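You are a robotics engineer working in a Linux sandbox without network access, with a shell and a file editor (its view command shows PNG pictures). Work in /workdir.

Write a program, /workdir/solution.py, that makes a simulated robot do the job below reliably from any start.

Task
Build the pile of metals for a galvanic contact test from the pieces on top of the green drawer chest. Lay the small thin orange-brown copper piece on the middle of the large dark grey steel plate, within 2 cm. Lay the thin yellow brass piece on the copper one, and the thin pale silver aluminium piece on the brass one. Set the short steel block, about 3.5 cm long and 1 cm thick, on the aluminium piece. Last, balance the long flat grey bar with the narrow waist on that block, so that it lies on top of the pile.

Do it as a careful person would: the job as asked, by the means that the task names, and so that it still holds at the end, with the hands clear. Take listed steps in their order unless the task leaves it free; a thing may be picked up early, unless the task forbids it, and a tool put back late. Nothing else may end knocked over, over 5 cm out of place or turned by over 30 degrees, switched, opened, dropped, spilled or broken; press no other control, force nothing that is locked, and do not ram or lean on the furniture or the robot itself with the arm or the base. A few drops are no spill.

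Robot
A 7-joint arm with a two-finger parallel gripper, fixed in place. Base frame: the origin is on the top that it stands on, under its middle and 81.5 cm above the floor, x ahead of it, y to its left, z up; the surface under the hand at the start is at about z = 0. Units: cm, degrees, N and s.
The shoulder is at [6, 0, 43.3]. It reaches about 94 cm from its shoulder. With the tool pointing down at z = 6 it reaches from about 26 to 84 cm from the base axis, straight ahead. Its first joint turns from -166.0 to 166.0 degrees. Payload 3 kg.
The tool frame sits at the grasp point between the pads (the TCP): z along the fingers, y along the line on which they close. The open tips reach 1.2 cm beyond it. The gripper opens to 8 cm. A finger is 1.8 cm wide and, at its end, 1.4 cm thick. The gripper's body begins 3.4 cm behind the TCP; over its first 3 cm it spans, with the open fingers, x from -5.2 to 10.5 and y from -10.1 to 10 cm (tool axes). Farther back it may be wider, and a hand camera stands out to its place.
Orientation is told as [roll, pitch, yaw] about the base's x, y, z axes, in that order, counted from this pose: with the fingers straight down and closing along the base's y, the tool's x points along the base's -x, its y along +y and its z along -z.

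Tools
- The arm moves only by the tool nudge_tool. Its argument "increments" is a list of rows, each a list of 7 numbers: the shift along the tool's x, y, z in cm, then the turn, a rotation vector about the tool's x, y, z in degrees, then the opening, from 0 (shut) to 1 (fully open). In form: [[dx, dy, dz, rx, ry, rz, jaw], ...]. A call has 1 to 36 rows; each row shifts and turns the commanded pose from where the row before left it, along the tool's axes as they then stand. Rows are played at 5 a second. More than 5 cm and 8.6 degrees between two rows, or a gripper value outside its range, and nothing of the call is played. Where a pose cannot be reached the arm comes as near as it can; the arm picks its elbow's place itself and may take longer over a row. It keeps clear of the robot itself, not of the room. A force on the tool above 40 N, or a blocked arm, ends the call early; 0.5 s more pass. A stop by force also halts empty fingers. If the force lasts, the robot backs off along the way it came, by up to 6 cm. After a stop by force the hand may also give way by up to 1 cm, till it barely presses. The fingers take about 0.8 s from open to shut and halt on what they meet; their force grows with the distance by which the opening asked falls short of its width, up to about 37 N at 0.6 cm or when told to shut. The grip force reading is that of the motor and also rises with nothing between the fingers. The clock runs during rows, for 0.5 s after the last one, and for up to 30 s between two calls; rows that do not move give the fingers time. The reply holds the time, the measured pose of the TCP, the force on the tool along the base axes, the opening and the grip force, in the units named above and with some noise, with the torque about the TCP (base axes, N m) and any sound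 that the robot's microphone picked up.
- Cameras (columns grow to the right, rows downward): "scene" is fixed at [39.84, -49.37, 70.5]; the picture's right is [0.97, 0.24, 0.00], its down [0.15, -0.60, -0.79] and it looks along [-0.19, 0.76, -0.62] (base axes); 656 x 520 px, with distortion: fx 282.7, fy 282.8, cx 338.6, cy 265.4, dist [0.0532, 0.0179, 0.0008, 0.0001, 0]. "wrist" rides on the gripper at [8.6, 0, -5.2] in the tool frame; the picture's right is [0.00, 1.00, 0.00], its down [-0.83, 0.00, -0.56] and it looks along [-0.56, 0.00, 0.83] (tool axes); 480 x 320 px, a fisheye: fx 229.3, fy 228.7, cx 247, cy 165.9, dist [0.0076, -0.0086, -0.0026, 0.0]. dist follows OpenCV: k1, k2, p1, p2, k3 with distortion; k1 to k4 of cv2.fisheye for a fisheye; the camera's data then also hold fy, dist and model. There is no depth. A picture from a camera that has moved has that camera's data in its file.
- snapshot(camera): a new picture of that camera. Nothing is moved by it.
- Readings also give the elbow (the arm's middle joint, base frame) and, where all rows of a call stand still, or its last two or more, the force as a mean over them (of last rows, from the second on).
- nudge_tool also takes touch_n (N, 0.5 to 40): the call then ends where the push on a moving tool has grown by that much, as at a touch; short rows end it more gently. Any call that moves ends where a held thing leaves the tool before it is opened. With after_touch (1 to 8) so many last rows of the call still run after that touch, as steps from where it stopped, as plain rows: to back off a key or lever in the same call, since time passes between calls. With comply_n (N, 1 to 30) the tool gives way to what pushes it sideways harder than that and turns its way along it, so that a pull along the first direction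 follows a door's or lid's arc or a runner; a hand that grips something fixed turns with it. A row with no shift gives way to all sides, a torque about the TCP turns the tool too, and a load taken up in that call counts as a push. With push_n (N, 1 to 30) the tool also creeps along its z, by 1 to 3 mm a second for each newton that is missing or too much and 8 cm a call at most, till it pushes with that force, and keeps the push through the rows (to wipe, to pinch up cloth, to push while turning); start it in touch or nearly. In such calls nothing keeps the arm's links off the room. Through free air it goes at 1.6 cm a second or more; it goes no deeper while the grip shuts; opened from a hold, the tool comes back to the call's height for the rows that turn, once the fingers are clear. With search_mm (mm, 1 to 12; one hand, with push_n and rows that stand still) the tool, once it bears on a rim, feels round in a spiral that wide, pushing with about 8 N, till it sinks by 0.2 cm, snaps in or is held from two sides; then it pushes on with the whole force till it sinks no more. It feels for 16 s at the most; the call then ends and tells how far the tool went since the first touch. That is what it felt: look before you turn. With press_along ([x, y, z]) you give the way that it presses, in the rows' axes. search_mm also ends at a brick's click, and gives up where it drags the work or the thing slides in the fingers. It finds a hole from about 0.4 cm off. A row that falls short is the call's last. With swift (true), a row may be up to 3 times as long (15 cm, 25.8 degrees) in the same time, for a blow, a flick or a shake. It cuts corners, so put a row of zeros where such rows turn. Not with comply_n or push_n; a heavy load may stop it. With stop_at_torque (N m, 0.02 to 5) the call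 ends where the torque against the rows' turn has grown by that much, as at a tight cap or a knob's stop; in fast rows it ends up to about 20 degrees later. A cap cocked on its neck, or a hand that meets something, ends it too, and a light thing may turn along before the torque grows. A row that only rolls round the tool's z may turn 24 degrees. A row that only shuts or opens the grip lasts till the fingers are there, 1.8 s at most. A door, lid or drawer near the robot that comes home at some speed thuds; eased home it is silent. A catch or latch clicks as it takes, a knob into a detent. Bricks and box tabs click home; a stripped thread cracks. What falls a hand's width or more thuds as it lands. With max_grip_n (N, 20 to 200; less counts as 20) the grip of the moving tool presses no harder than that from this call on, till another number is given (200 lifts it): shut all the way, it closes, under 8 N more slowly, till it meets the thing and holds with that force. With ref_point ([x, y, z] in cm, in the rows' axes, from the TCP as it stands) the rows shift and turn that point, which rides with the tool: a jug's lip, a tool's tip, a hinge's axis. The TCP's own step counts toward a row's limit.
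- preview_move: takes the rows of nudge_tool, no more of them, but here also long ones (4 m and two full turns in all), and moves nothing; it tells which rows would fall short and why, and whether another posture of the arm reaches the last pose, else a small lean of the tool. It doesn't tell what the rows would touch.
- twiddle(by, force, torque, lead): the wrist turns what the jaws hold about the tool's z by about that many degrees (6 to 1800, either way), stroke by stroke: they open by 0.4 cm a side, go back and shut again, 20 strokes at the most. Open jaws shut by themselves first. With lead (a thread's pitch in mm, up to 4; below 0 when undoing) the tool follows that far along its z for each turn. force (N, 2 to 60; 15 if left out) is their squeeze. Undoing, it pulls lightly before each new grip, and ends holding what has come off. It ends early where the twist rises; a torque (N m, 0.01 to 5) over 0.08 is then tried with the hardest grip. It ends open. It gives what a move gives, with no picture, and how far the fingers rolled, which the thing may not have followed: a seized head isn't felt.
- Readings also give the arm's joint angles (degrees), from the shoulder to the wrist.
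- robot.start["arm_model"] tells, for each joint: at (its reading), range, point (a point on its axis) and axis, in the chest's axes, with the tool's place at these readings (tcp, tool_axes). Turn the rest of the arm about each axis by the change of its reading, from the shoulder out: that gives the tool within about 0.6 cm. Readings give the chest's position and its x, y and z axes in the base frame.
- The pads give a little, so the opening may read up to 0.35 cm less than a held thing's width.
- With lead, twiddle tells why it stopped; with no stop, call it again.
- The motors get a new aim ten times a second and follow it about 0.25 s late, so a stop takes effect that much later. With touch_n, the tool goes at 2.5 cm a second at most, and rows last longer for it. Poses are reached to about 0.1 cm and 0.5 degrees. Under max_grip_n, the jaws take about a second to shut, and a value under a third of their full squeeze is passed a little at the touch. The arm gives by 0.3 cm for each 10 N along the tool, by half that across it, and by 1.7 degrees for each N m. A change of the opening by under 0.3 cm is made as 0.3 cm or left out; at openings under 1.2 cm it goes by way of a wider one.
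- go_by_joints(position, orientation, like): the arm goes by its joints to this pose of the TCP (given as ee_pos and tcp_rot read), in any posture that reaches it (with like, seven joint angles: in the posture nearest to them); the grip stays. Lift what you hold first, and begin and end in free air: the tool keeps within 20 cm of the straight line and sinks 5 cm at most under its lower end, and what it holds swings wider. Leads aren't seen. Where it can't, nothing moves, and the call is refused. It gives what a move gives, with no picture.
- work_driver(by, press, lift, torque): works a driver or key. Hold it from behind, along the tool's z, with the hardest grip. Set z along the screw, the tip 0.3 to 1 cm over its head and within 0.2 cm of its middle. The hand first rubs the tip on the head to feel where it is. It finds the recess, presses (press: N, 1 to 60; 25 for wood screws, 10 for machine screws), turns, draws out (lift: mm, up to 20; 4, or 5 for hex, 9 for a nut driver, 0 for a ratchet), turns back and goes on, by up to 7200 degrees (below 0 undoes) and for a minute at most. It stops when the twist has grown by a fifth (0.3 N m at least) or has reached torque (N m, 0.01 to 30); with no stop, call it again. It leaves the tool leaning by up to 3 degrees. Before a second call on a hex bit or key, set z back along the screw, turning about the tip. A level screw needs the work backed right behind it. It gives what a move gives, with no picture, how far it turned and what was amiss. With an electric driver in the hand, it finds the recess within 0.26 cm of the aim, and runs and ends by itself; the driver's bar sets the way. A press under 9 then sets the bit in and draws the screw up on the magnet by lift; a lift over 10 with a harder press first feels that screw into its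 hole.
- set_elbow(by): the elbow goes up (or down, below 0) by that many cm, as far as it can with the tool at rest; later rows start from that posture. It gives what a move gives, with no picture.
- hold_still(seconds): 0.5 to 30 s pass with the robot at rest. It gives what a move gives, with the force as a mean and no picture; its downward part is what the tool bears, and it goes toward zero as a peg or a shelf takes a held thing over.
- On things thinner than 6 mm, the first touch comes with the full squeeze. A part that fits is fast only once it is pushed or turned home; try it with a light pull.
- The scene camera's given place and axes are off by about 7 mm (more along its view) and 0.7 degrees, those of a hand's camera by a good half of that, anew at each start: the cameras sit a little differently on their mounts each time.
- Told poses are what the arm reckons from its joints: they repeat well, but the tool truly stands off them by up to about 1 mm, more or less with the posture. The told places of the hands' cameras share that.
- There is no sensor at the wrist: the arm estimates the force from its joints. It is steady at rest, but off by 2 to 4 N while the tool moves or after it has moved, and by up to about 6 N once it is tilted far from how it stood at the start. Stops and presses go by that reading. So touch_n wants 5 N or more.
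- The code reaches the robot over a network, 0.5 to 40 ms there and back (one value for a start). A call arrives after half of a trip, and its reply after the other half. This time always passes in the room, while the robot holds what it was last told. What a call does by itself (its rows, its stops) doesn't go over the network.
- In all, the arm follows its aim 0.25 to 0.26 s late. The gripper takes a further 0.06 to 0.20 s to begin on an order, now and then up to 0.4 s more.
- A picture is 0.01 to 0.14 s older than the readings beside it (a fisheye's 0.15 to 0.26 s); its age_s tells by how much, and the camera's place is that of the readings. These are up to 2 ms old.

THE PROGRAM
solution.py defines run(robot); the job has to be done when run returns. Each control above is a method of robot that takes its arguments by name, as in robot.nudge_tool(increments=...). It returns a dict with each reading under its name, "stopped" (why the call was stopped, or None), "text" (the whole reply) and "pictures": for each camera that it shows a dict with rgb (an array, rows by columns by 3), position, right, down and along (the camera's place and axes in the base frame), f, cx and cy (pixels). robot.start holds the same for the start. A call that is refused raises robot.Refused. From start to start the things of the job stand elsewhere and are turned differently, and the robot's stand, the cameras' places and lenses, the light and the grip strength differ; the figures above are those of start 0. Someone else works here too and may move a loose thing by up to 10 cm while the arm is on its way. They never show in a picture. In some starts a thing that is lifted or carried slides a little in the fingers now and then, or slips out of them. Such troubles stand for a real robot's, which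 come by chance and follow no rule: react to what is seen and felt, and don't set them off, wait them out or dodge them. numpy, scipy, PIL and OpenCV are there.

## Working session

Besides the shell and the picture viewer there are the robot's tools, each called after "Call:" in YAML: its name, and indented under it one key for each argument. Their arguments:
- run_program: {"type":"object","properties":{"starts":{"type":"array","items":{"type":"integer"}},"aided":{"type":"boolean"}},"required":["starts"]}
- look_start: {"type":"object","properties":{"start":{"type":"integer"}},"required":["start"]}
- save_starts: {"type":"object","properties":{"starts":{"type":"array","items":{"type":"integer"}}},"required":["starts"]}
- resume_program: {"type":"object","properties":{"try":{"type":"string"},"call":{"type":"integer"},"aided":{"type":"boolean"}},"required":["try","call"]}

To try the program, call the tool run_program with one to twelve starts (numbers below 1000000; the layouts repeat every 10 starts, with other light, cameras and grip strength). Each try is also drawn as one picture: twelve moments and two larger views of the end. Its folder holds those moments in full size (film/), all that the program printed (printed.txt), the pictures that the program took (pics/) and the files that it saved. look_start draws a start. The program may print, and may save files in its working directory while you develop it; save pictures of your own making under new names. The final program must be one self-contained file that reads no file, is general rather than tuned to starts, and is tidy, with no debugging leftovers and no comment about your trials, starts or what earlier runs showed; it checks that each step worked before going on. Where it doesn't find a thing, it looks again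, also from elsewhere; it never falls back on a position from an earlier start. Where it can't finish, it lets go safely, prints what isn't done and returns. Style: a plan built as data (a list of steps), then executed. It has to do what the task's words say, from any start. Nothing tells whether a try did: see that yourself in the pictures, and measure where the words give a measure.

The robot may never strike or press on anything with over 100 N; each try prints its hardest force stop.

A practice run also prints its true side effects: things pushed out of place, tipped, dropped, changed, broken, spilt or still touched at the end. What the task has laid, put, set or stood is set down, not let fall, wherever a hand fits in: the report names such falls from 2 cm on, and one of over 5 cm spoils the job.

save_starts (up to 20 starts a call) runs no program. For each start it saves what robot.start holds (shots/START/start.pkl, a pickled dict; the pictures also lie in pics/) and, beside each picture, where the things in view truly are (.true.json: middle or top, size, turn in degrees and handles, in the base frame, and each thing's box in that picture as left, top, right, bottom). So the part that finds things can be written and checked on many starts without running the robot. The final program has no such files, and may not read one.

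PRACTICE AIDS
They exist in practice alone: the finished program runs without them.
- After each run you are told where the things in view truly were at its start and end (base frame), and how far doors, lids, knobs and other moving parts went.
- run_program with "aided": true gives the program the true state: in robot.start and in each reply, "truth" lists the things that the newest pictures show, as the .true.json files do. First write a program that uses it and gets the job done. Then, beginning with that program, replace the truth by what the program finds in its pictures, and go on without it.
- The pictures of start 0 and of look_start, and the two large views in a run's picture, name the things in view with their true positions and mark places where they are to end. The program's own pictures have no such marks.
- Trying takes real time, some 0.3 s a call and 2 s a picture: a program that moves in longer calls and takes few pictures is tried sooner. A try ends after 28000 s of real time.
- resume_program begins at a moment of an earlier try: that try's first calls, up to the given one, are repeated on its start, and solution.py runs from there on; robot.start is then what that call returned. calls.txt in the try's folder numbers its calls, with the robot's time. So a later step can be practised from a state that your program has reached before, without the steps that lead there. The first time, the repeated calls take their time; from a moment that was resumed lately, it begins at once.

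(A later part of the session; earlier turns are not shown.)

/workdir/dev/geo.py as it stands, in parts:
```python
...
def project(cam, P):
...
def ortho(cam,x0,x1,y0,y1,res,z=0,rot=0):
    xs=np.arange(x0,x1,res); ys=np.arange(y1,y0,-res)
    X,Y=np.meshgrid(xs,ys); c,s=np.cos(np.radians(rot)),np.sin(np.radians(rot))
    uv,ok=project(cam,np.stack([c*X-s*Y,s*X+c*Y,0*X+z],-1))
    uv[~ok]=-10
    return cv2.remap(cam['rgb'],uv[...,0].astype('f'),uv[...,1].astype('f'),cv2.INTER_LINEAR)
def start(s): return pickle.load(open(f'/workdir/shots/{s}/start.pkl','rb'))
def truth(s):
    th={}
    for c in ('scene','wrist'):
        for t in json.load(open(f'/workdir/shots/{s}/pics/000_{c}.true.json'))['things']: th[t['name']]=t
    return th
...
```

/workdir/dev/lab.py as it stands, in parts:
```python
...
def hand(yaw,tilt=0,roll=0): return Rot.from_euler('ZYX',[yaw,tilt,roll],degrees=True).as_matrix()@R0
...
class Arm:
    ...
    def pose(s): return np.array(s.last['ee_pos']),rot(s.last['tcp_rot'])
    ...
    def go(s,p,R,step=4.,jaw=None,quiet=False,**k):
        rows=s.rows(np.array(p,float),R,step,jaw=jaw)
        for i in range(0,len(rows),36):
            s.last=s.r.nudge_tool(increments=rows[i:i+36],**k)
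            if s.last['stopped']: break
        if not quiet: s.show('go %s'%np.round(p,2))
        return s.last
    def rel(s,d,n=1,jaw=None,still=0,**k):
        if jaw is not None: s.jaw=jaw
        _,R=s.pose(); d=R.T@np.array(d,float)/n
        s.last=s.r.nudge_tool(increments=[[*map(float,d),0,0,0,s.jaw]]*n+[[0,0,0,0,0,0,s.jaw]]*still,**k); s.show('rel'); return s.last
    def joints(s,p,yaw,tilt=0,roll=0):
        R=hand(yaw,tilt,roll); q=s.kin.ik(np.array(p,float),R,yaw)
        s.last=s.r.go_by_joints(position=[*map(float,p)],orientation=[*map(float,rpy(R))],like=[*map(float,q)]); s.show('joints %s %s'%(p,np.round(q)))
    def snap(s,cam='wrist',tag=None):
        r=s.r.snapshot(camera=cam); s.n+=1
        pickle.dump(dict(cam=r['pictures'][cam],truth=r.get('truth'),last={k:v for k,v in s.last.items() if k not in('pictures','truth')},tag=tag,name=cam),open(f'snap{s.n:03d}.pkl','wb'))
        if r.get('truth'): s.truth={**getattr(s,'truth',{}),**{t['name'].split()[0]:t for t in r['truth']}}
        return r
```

View /workdir/view/a.png

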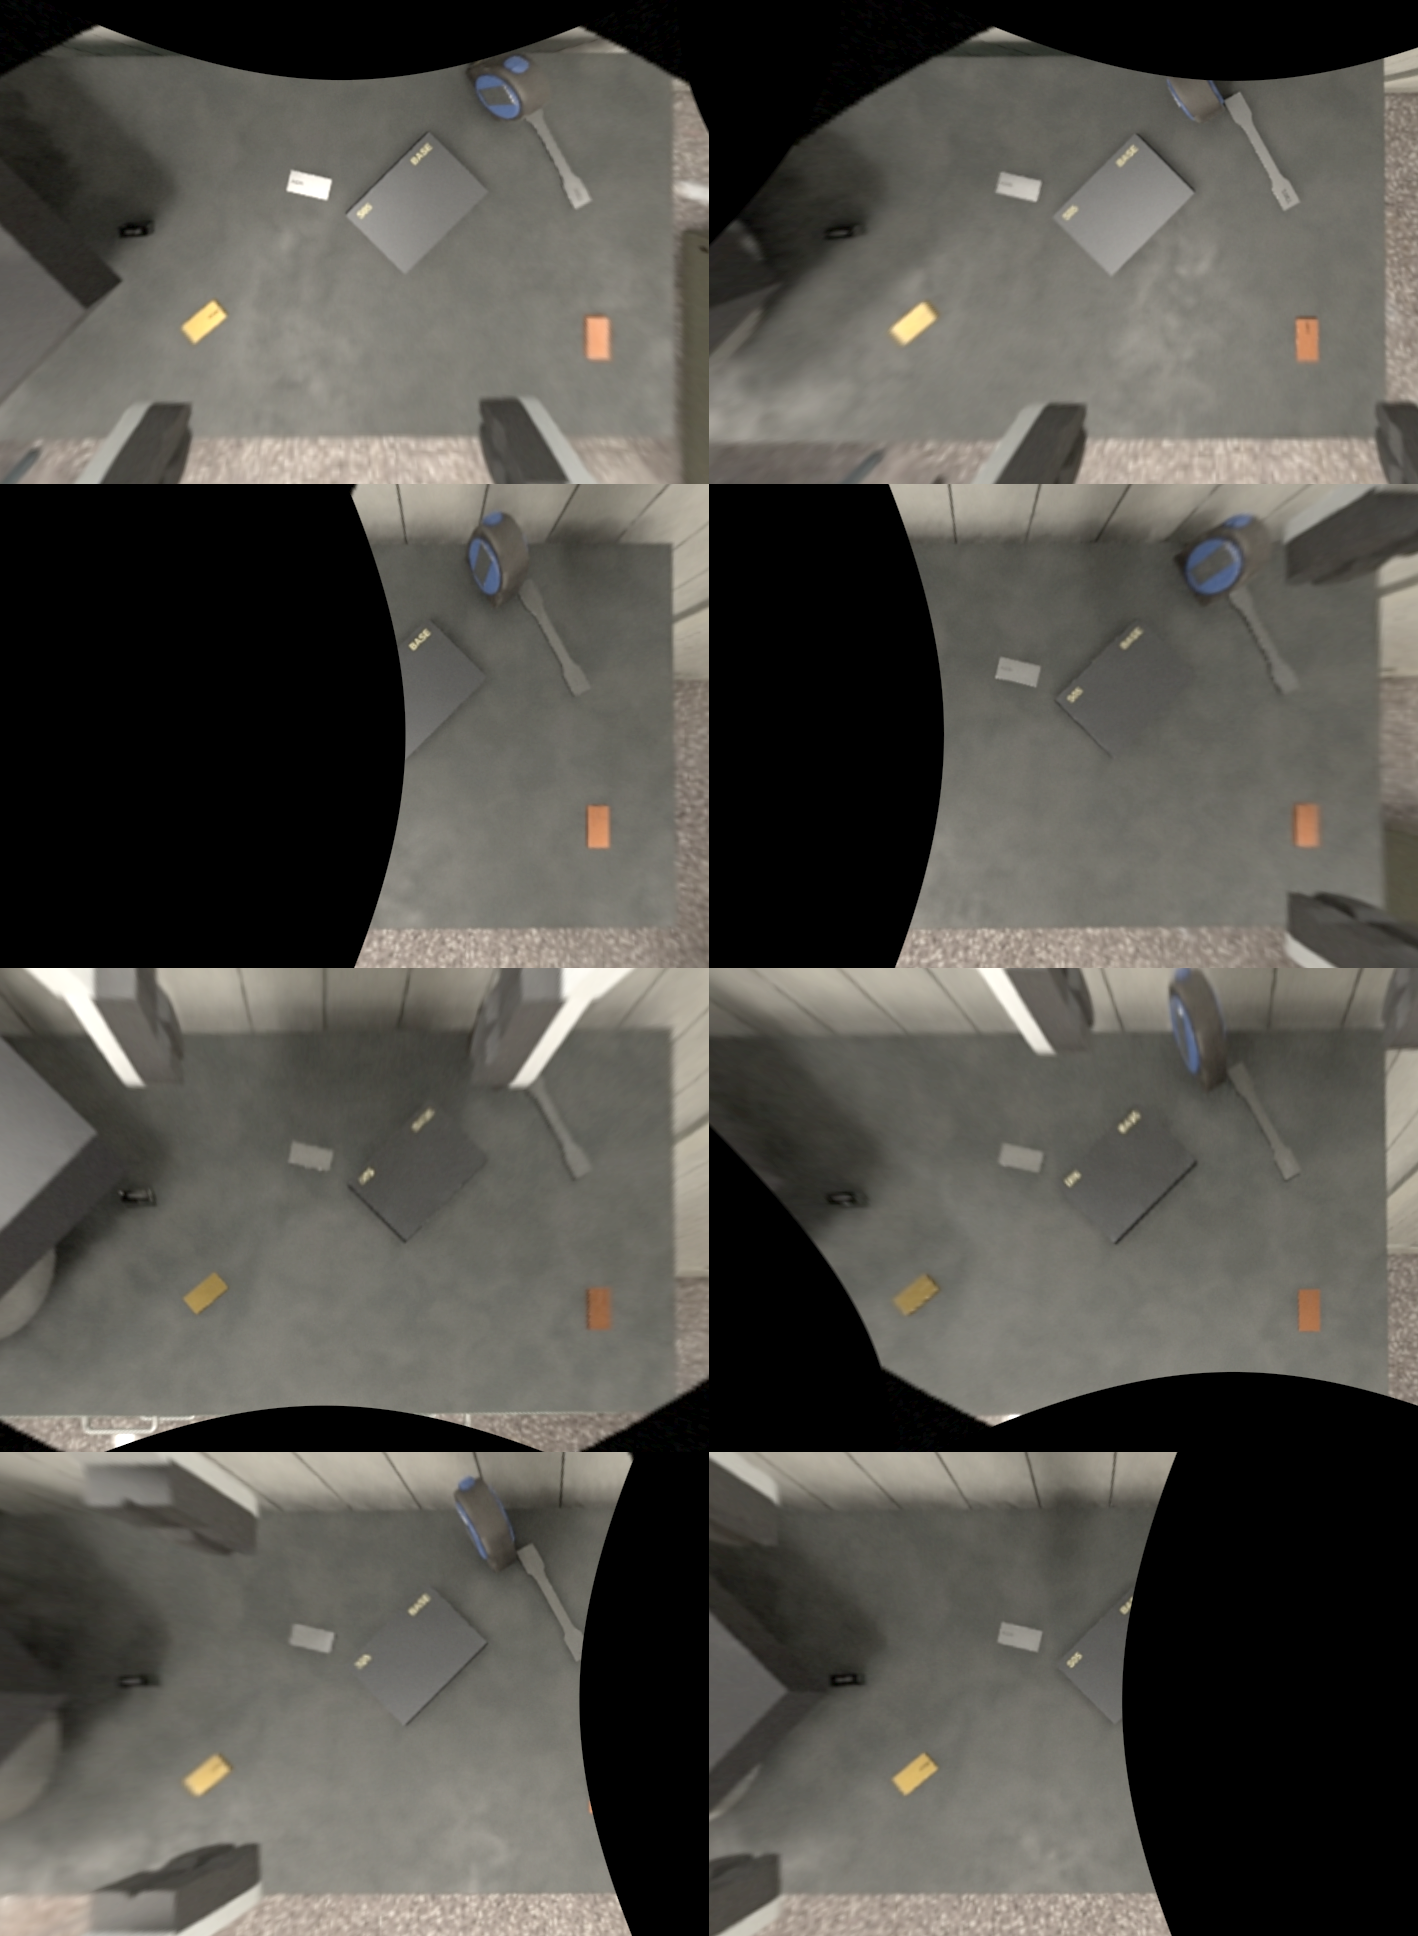

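View /workdir/view/b.png

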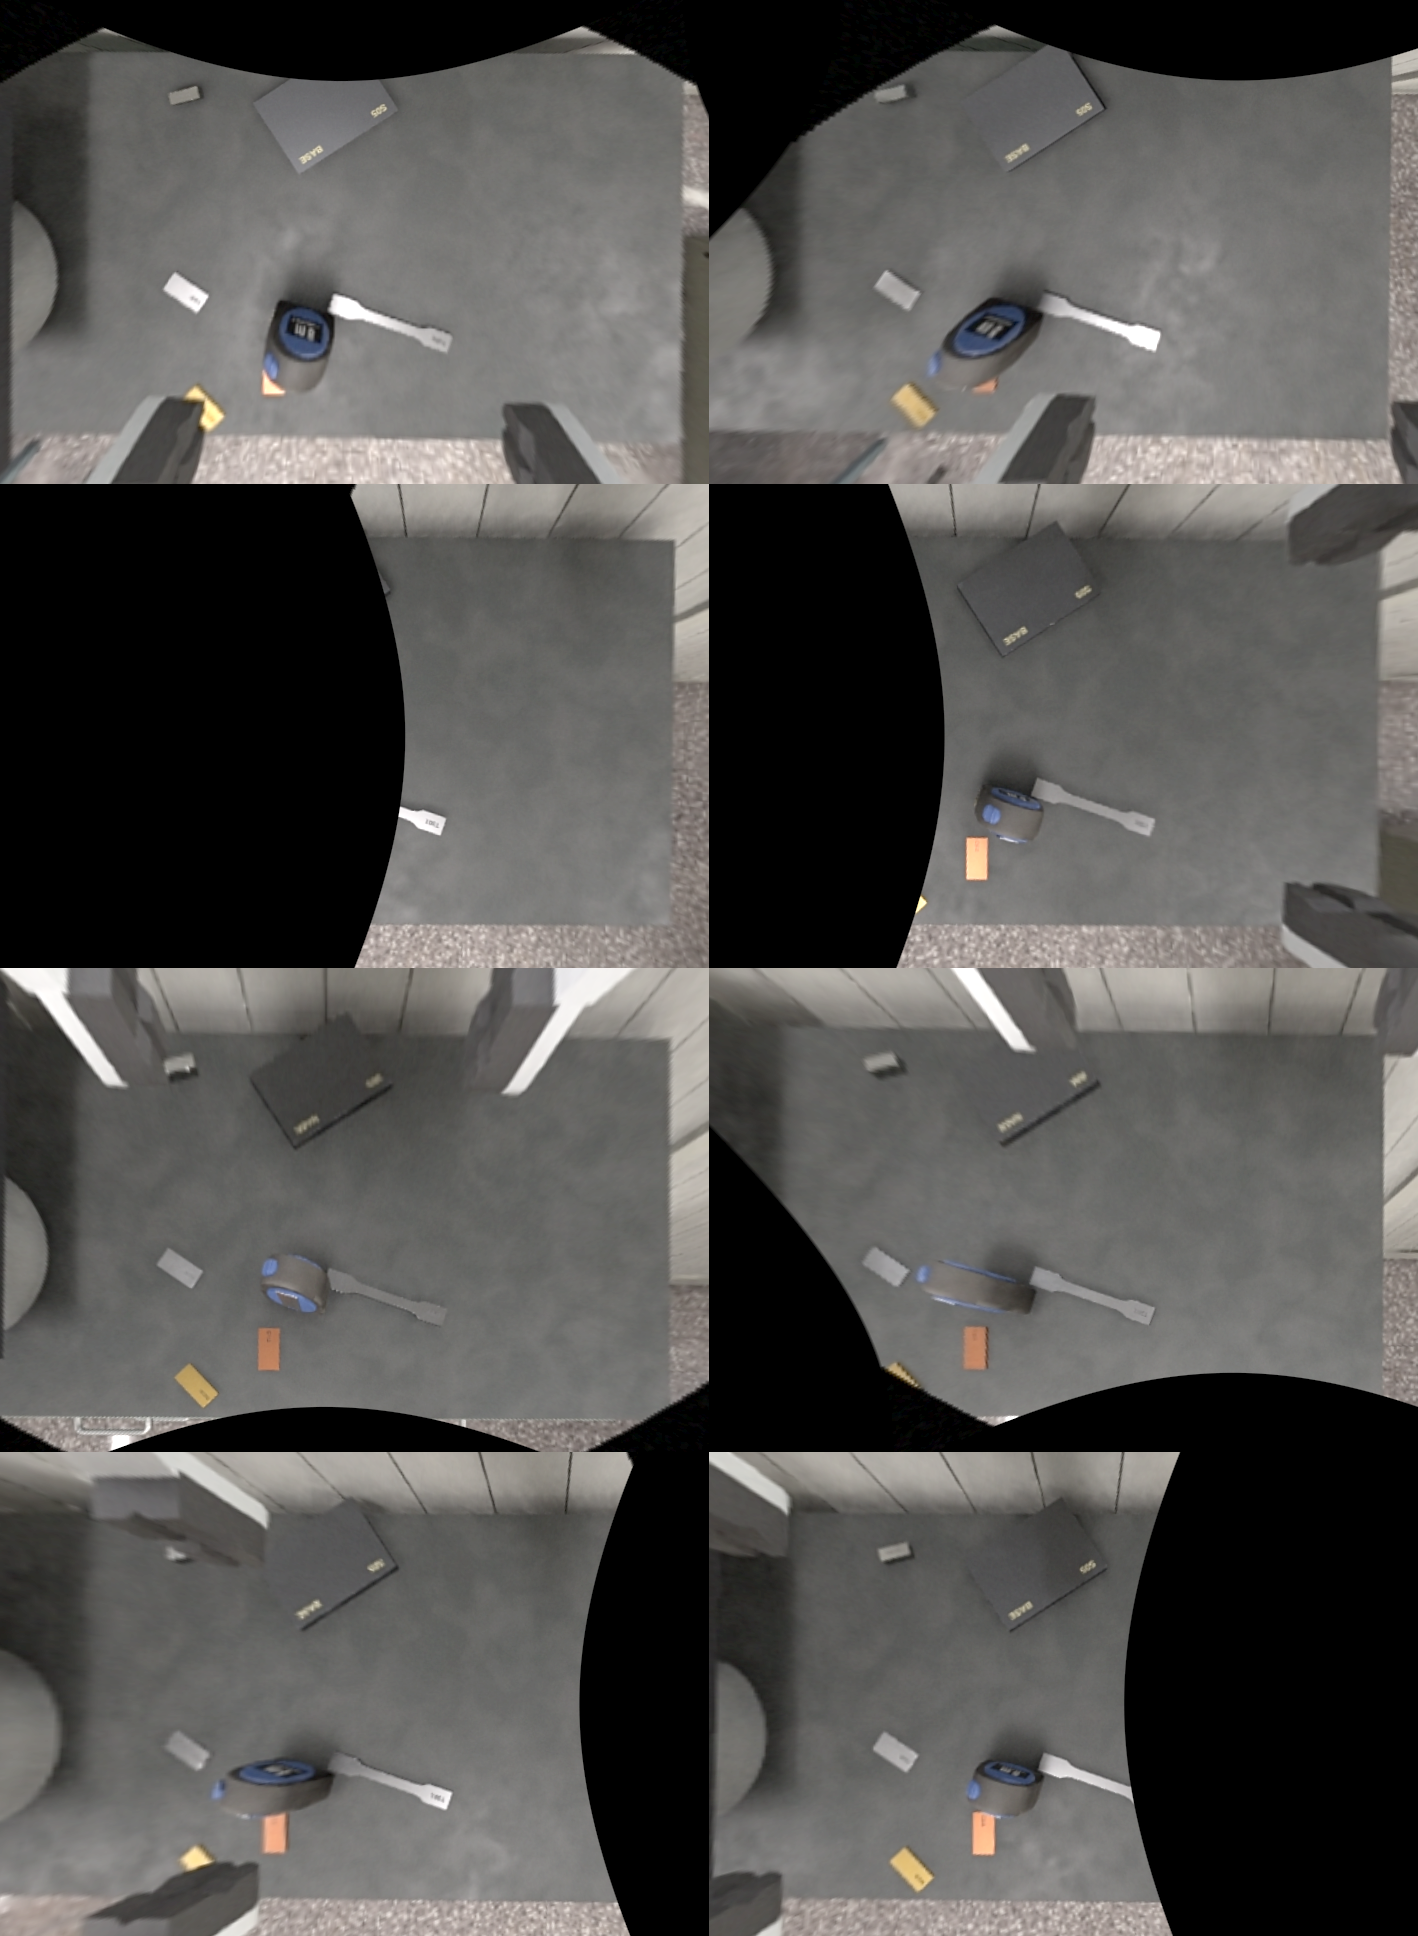

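```bash
cd /workdir/dev; cat > v3.py <<'EOF'
from geo import *
import glob
from scipy.optimize import least_squares
from scipy.spatial.transform import Rotation as Rot
def corr(cam,c):
    A=np.array([cam['right'],cam['down'],cam['along']]).T
    B=A@Rot.from_rotvec(c[3:],degrees=True).as_matrix()
    return dict(cam,position=cam['position']+A@c[:3],right=B[:,0],down=B[:,1],along=B[:,2])
def load(s):
    S=[pickle.load(open(f,'rb')) for f in sorted(glob.glob(f'/workdir/runs/004_start{s}/snap*.pkl'))[1:]]
    th=truth(s); th.update(truth(s+10)); obs=[]
    for d in S:
        for n in ('copper coupon','brass coupon'):
            x,y,_=th[n]['centre']; im=ortho(d['cam'],x-4,x+4,y-4,y+4,.05,z=.3).astype(float)
            m=(im[...,0]-im[...,2]); 
            if m.max()<30: continue
            m=m>.45*np.percentile(m,95); n_,l,st,ce=cv2.connectedComponentsWithStats(m.astype('uint8')); i=1+st[1:,4].argmax()
            if abs(st[i,4]*.0025-12.5)>1.5: continue
            P=np.array([x-4+ce[i,0]*.05,y+4-ce[i,1]*.05,.3]); obs.append((d['cam'],project(d['cam'],P)[0],[x,y,.3]))
    f=lambda c: np.r_[np.concatenate([project(corr(k,c),P)[0]-uv for k,uv,P in obs]),c*.3]
    r=least_squares(f,np.zeros(6),loss='soft_l1',f_scale=.5)
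    print(s,len(obs),r.x.round(2),np.abs(r.fun).mean().round(2))
    return [corr(d['cam'],r.x) for d in S],th
if __name__=='__main__':
    for s in (0,1,3,4,5,6,7,8,9): load(s)
    cams,th=load(4)
    def local(cam,t,w,h,res,z):
        a=np.radians(t['yaw']); xs=np.arange(-w,w,res); X,Y=np.meshgrid(xs,np.arange(h,-h,-res))
        uv,_=project(cam,np.stack([t['centre'][0]+np.cos(a)*X-np.sin(a)*Y,t['centre'][1]+np.sin(a)*X+np.cos(a)*Y,0*X+z],-1))
        return grid(cv2.remap(cam['rgb'],*uv.astype('f').transpose(2,0,1),cv2.INTER_CUBIC),res)
    def side(cam,t,y):
        res=.025; a=np.radians(t['yaw']); X,Z=np.meshgrid(np.arange(-5,5,res),np.arange(8,-2,-res))
        uv,_=project(cam,np.stack([t['centre'][0]+np.cos(a)*X-np.sin(a)*y,t['centre'][1]+np.sin(a)*X+np.cos(a)*y,Z],-1))
        return grid(cv2.remap(cam['rgb'],*uv.astype('f').transpose(2,0,1),cv2.INTER_CUBIC),res)
    def grid(im,res):
        im=np.clip((im/255.)**0.7*330,0,255).astype('uint8')[:,:,::-1].copy(); k=round(1/res); im[::k,::k]=(0,0,255); im[1::k,::k]=(0,0,255); im[::k,1::k]=(0,0,255); return im
    c5,t5=load(5); c7,t7=load(7)
    top=np.hstack([local(cams[3],th['tensile bar'],10,2,.025,.4),local(c5[1],t5['tensile bar'],10,2,.025,.4)])
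    mid=np.hstack([side(cams[0],th['tape measure'],-1.6),side(cams[4],th['tape measure'],1.6),side(c5[3],t5['tape measure'],1.6),side(c7[7],t7['tape measure'],-1.6)])
    bot=np.hstack([local(c5[1],t5['mould base plate'],10,6,.025,.8),local(cams[7],th['mould base plate'],10,6,.025,.8)])
    cv2.imwrite('/workdir/view/a.png',np.vstack([top,mid,bot]))
    # mount and wall overlays
    ims=[]
    for cam in (c5[0],c5[4],c7[7],cams[7]):
        im=cv2.resize(np.clip((cam['rgb']/255.)**0.6*330,0,255).astype('uint8')[:,:,::-1],None,fx=1.5,fy=1.5,interpolation=cv2.INTER_CUBIC)
        for z in (7,10):
            for a,b in (((15,-15),(15,15)),((15,15),(-15,15)),((15,-15),(-15,-15))):
                P=np.c_[np.linspace(a,b,16),np.full(16,z)]; uv,ok=project(cam,P)
                for u in uv[ok]: cv2.circle(im,tuple(((u+.5)*1.5-.5).round().astype(int)),1,(0,0,255),-1)
        ims.append(im)
    cv2.imwrite('/workdir/view/b.png',np.vstack([np.hstack(ims[:2]),np.hstack(ims[2:])]))
    # wall plane sweep
    for s in (1,3,4,6):
        cs,_=load(s); out=[]
        for y in np.arange(27,38,.5):
            X,Z=np.meshgrid(np.arange(35,80,.1),np.arange(2,9,.2)); pr=[]
            for cam in (cs[4],cs[5]):
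                uv,_=project(cam,np.stack([X,0*X+y,Z],-1)); g=np.log(5+cv2.remap(cam['rgb'][...,1].astype('f'),*uv.astype('f').transpose(2,0,1),1)).mean(0)
                pr.append(np.clip(cv2.GaussianBlur(g,(1,0),0,sigmaY=8).ravel()-g,0,.3))
            out.append((round(float(np.corrcoef(*pr)[0,1]),2),float(y)))
        print('wall',s,sorted(out)[-3:])
EOF
python3 v3.py
```

```text
0 12 [ 0.06  0.16  0.47  0.08 -0.04  0.03] 0.16
1 11 [ 0.54  0.58 -0.36 -0.22  0.12  0.25] 0.17
3 10 [-0.01  0.1  -1.11  0.17  0.12  0.18] 0.15
4 7 [-0.26  0.42  0.17 -0.08 -0.14 -0.16] 0.25
5 8 [ 0.19  0.38 -0.27  0.06 -0.21  0.36] 0.16
6 4 [ 0.16 -0.6   0.53 -0.77 -0.1   0.34] 0.17
7 4 [-0.05 -0.3  -0.16 -0.6  -0.36  0.06] 0.12
8 13 [ 0.27  0.37  0.34 -0.39 -0.11  0.12] 0.15
9 12 [ 0.02  0.25 -0.25 -0.44  0.23  0.15] 0.15
4 7 [-0.26  0.42  0.17 -0.08 -0.14 -0.16] 0.25
5 8 [ 0.19  0.38 -0.27  0.06 -0.21  0.36] 0.16
7 4 [-0.05 -0.3  -0.16 -0.6  -0.36  0.06] 0.12
1 11 [ 0.54  0.58 -0.36 -0.22  0.12  0.25] 0.17
wall 1 [(0.05, 37.5), (0.31, 30.0), (0.35, 30.5)]
3 10 [-0.01  0.1  -1.11  0.17  0.12  0.18] 0.15
wall 3 [(0.22, 30.0), (0.24, 30.5), (0.5, 35.5)]
4 7 [-0.26  0.42  0.17 -0.08 -0.14 -0.16] 0.25
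wall 4 [(0.04, 31.0), (0.38, 30.5), (0.42, 30.0)]
6 4 [ 0.16 -0.6   0.53 -0.77 -0.1   0.34] 0.17
wall 6 [(0.17, 30.0), (0.22, 28.5), (0.26, 28.0)]
```

View /workdir/view/a.png

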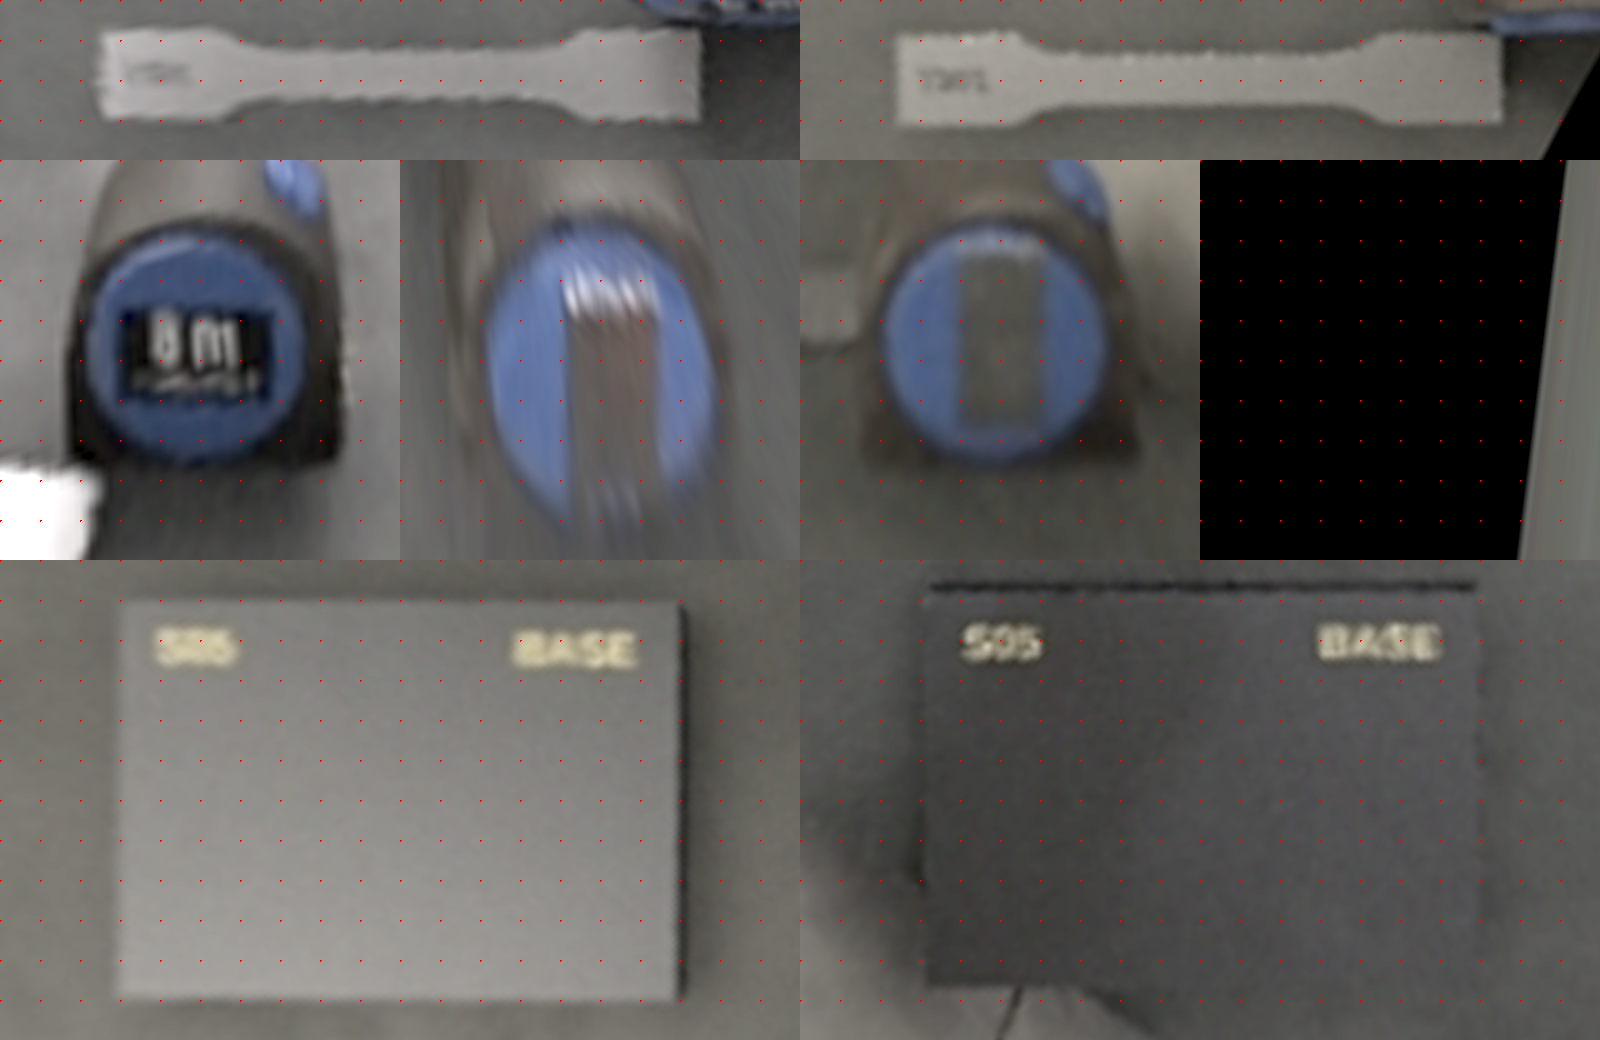

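View /workdir/view/b.png

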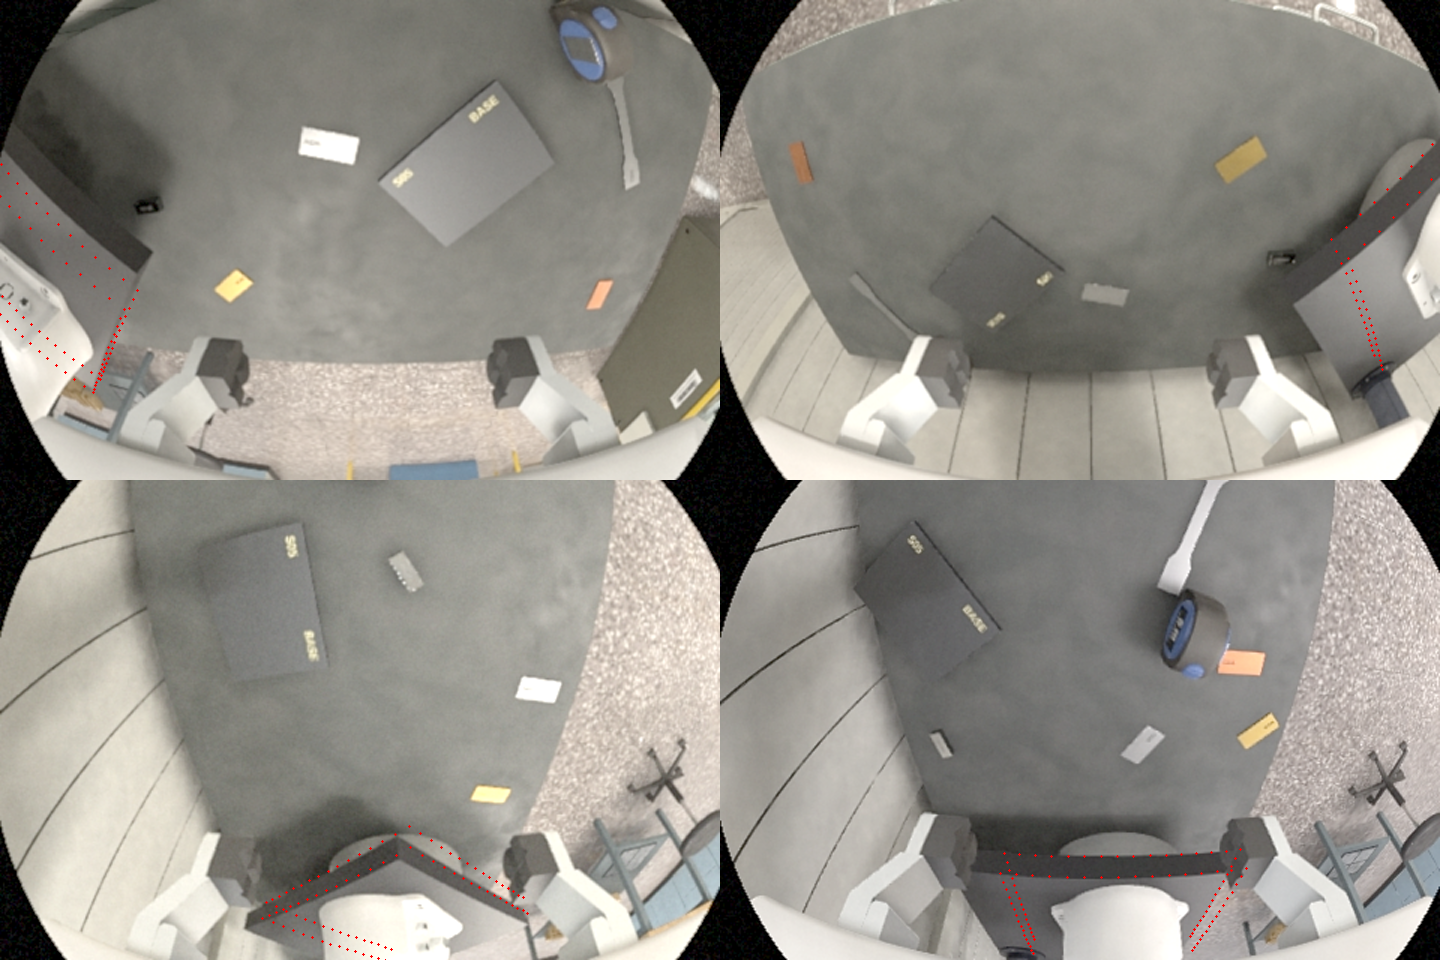

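```bash
cd /workdir/dev
cat > v4.py <<'EOF'
from v3 import *
rows=[]
for s,idx in ((5,(0,4)),(0,(0,4)),(7,(0,7)),(4,(7,4))):
    cams,th=load(s); ims=[]
    for cam in [cams[i] for i in idx]+[start(s)['pictures']['scene']]:
        im=ortho(cam,-25,25,-22,28,.1,z=10); im=np.clip((im/255.)**0.6*330,0,255).astype('uint8')[:,:,::-1].copy()
        for x in range(-25,25,5):
            cv2.putText(im,str(x),((x+25)*10,495),0,0.35,(0,255,255),1)
            for y in range(-20,28,5): cv2.circle(im,((x+25)*10,(28-y)*10),1,(0,0,255),-1)
        for y in range(-20,28,5): cv2.putText(im,str(y),(0,(28-y)*10),0,0.35,(0,255,255),1)
        ims.append(im)
    rows.append(np.hstack(ims))
cv2.imwrite('/workdir/view/a.png',np.vstack(rows))
EOF
python3 v4.py >/dev/null
```

```text
(no output)
```

View /workdir/view/a.png

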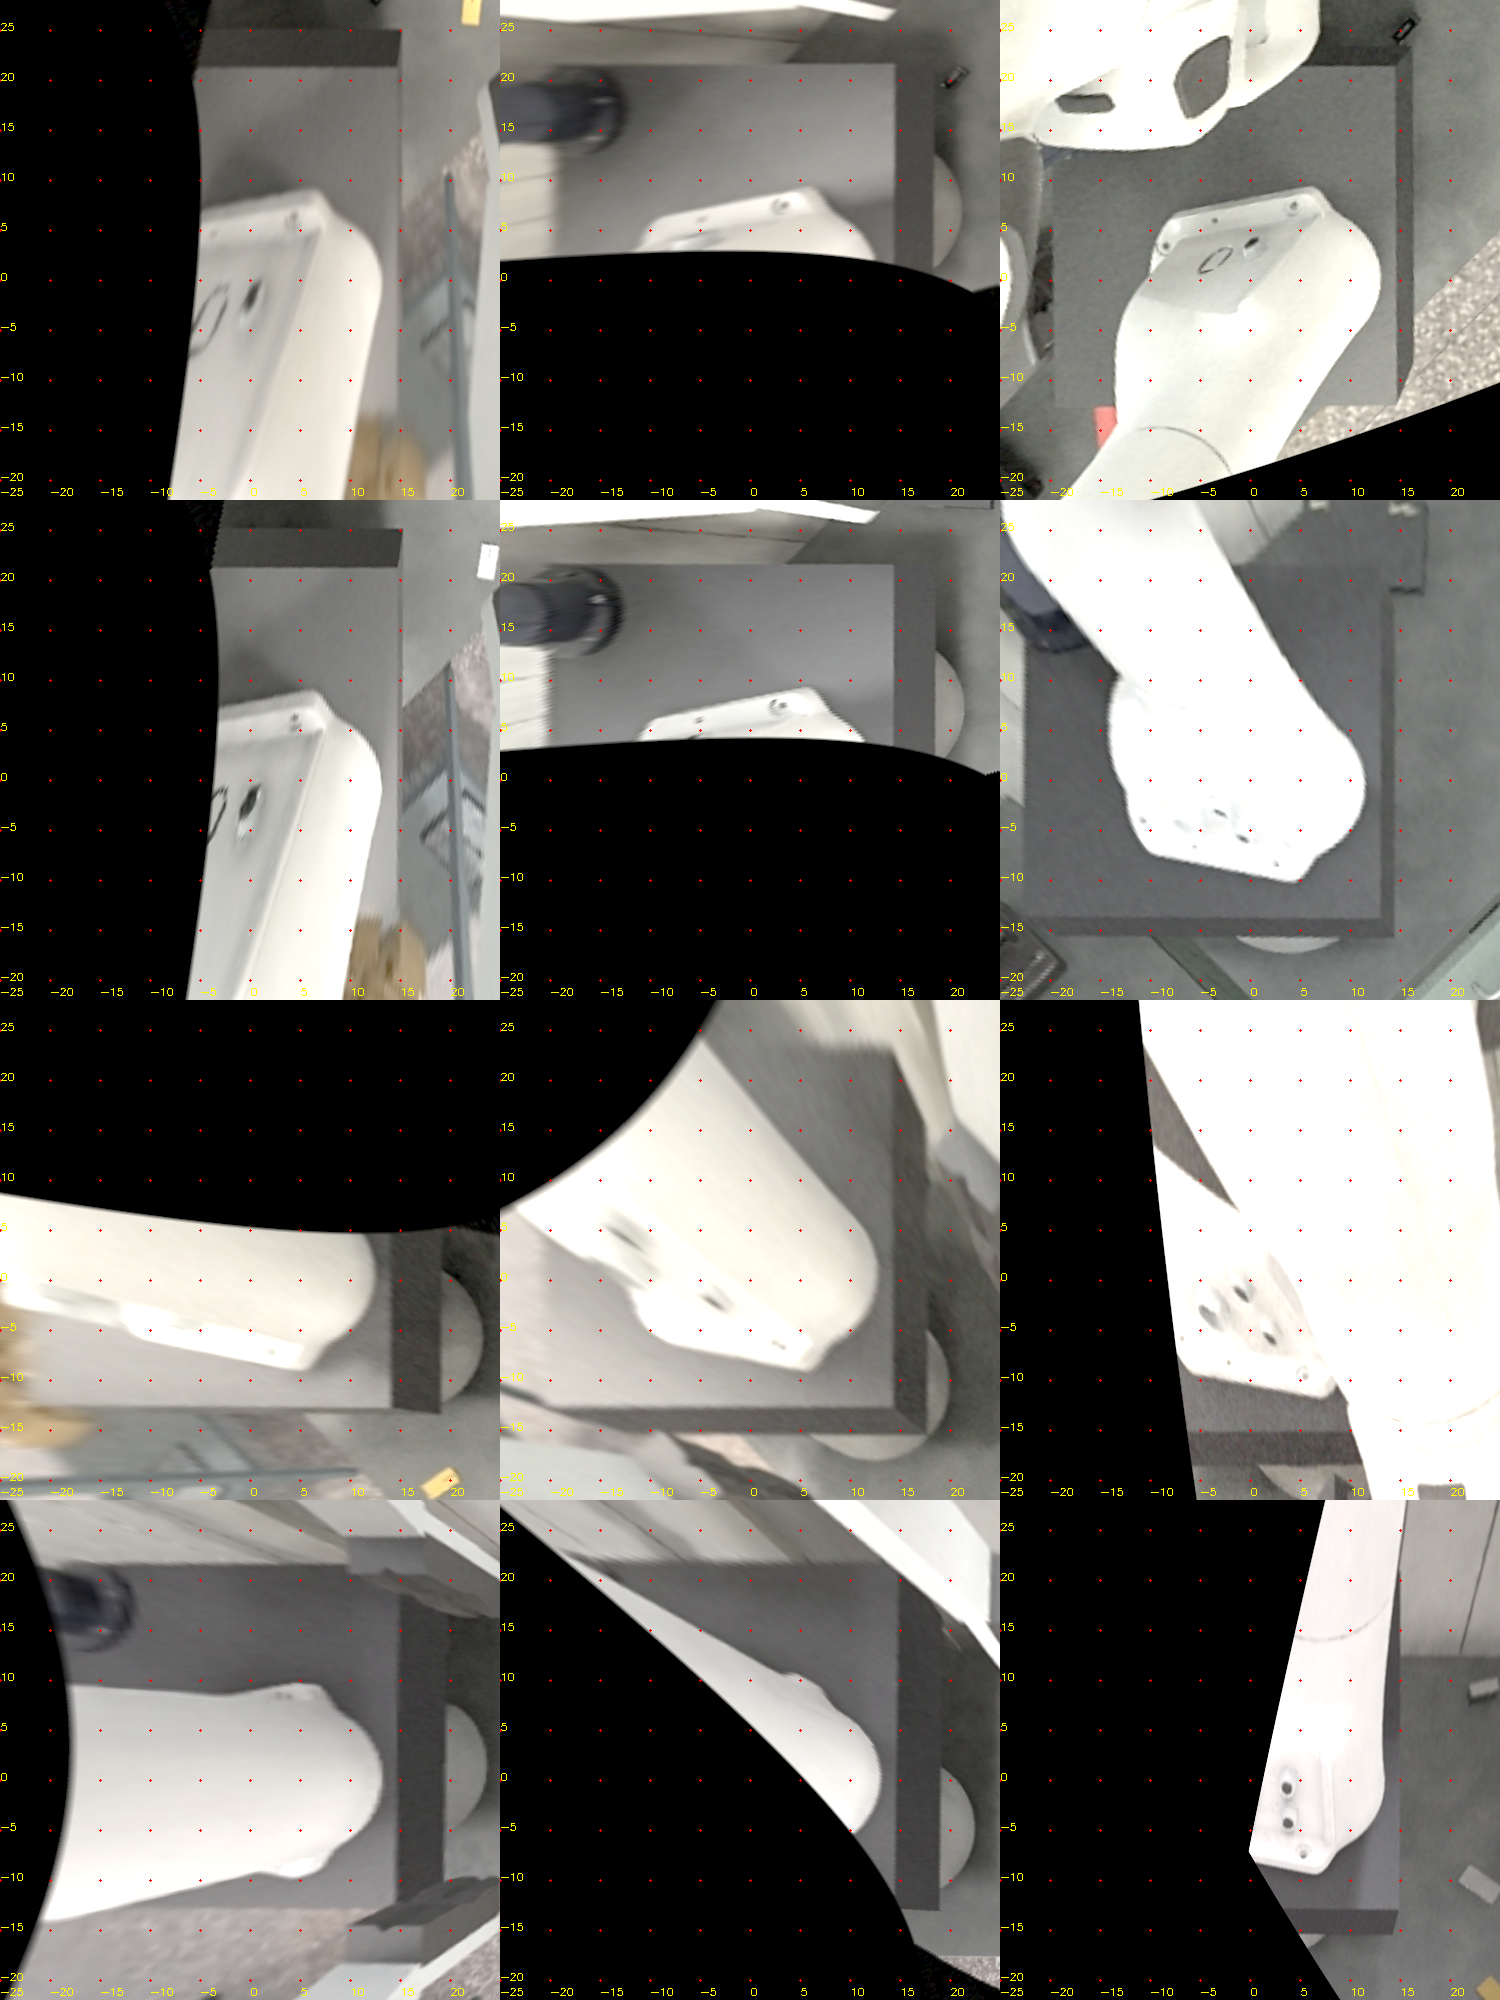

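```bash
cd /workdir
cat > solution.py <<'EOF'
import sys; sys.path.insert(0,'/workdir/dev')
from lab import *
import re
def run(robot):
    sys.stdout=open('log.txt','w')
    a=Arm(robot)
    cam=robot.start['pictures']['scene']; c=cam['position']
    a.joints([45,-10,35],0)
    mid=c+24*np.array([-.1,.85,-.5])
    d=(mid-c)/np.linalg.norm(mid-c)
    for yaw,jaw in ((0,1),(0,0)):
        # tool y along the line of sight
        y=d; x=-np.cross(y,[0,0,1.]); x/=np.linalg.norm(x); z=np.cross(x,y); R=np.c_[x,y,z]
        a.go(mid+6*z-3*x,R,jaw=jaw); a.rel([0,0,0],still=3); a.snap('scene'); a.snap()
    R2=R@Rot.from_euler('z',-90,degrees=True).as_matrix()
    a.go(mid+6*z,R2,jaw=1); a.rel([0,0,0],still=3); a.snap('scene')
    a.go(mid+6*z,R,jaw=1); R2=R@Rot.from_euler('z',90,degrees=True).as_matrix()
    a.go(mid+6*z,R2,jaw=1); a.rel([0,0,0],still=3); a.snap('scene')
    a.joints([45,0,25],0)
    def prev(*poses):
        p0,Ra=a.pose(); rows=[]
        for p,R in poses:
            p=np.array(p,float); rows.append([*map(float,Ra.T@(p-p0)),*map(float,Rot.from_matrix(Ra.T@R).as_rotvec(degrees=True)),a.jaw]); p0,Ra=p,R
        print([list(p) for p,R in poses],robot.preview_move(increments=rows)['text'])
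    a.joints([42,0,1.3+8],0)
    prev(([15,0,2],hand(0)))
    prev(([40,0,2],hand(0)),([15,0,2],hand(0)))
    prev(([40,0,2],hand(180)),([15,0,2],hand(180)))
    prev(([40,0,2],hand(90)),([15,0,2],hand(90)))
    prev(([40,0,2],hand(0,20)),([15,0,2],hand(0,20)))
    prev(([40,0,2],hand(0,50)),([10,0,2],hand(0,50)))
    prev(([40,0,2],hand(0,45)),([10,0,2],hand(0,45)))
    prev(([40,0,2],hand(0,55)),([10,0,2],hand(0,55)))
    prev(([40,0,2],hand(180,-20)),([15,0,2],hand(180,-20)))
    for t in (45,50,55):
      for z in (1.3,2):
        prev(([30,30,z],hand(45,t)),([10,35,z],hand(90,t)),([10,15,z],hand(90,t)))
    prev(([35,20,25],hand(45,45)),([10,18,25],hand(70,45)),([10,18,5],hand(70,45)))
    prev(([35,20,25],hand(45,60)),([10,18,25],hand(70,60)),([10,18,5],hand(70,60)))
    sys.stdout.close(); sys.stdout=sys.__stdout__
EOF
```

```text
(no output)
```

Call:
run_program:
  starts: [1]

```text
start 1: the program ran to its end; ended at 23 s after 35 calls; force stops 0; side effects: none; picture: runs/005_start1/film.png
truly, at the start (base frame, cm): copper coupon middle [34.4, -8.3, 0.2], turned -90.0 degrees; mould base plate middle [52.5, 16.8, 0.4], turned 171.0 degrees; brass coupon middle [46.0, -8.8, 0.2], turned -146.0 degrees; aluminium coupon middle [35.7, 12.1, 0.2], turned -32.0 degrees; gauge block middle [25.7, -5.1, 0.5], turned 143.0 degrees; tensile bar middle [63.4, -7.8, 0.2], turned -46.0 degrees; tape measure middle [72.6, -12.7, 3.3], turned -43.0 degrees; specimen archive drawer A2 middle [60.6, -4.9, -11.1], slid to 0.0 (shut 0.0, open 33.5)
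truly, at the end (base frame, cm): copper coupon middle [34.4, -8.3, 0.2], turned -90.0 degrees; mould base plate middle [52.5, 16.8, 0.4], turned 171.0 degrees; brass coupon middle [46.0, -8.8, 0.2], turned -146.0 degrees; aluminium coupon middle [35.7, 12.1, 0.2], turned -32.0 degrees; gauge block middle [25.7, -5.1, 0.5], turned 143.0 degrees; tensile bar middle [63.4, -7.8, 0.2], turned -46.0 degrees; specimen archive drawer A2 middle [60.6, -4.9, -11.1], slid to 0.0 (shut 0.0, open 33.5); tape measure middle [72.6, -12.7, 3.3], turned -43.0 degrees; specimen archive drawer A1 middle [11.4, -4.8, -11.1], slid to 0.0 (shut 0.0, open 33.5); specimen archive drawer A4 middle [60.6, -4.9, -22.5], slid to 0.0 (shut 0.0, open 33.5); specimen archive drawer A3 middle [11.4, -4.8, -22.5], slid to 0.0 (shut 0.0, open 33.5)
truly, parts that move: specimen archive drawer A2 slides from 0 (shut) to 335 (open) mm: 0 at the start, 0 to 0 on the way, 0 at the end; specimen archive drawer A1 slides from 0 (shut) to 335 (open) mm: 0 at the start, 0 to 0 on the way, 0 at the end; specimen archive drawer A4 slides from 0 (shut) to 335 (open) mm: 0 at the start, 0 to 0 on the way, 0 at the end; specimen archive drawer A3 slides from 0 (shut) to 335 (open) mm: 0 at the start, 0 to 0 on the way, 0 at the end
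```

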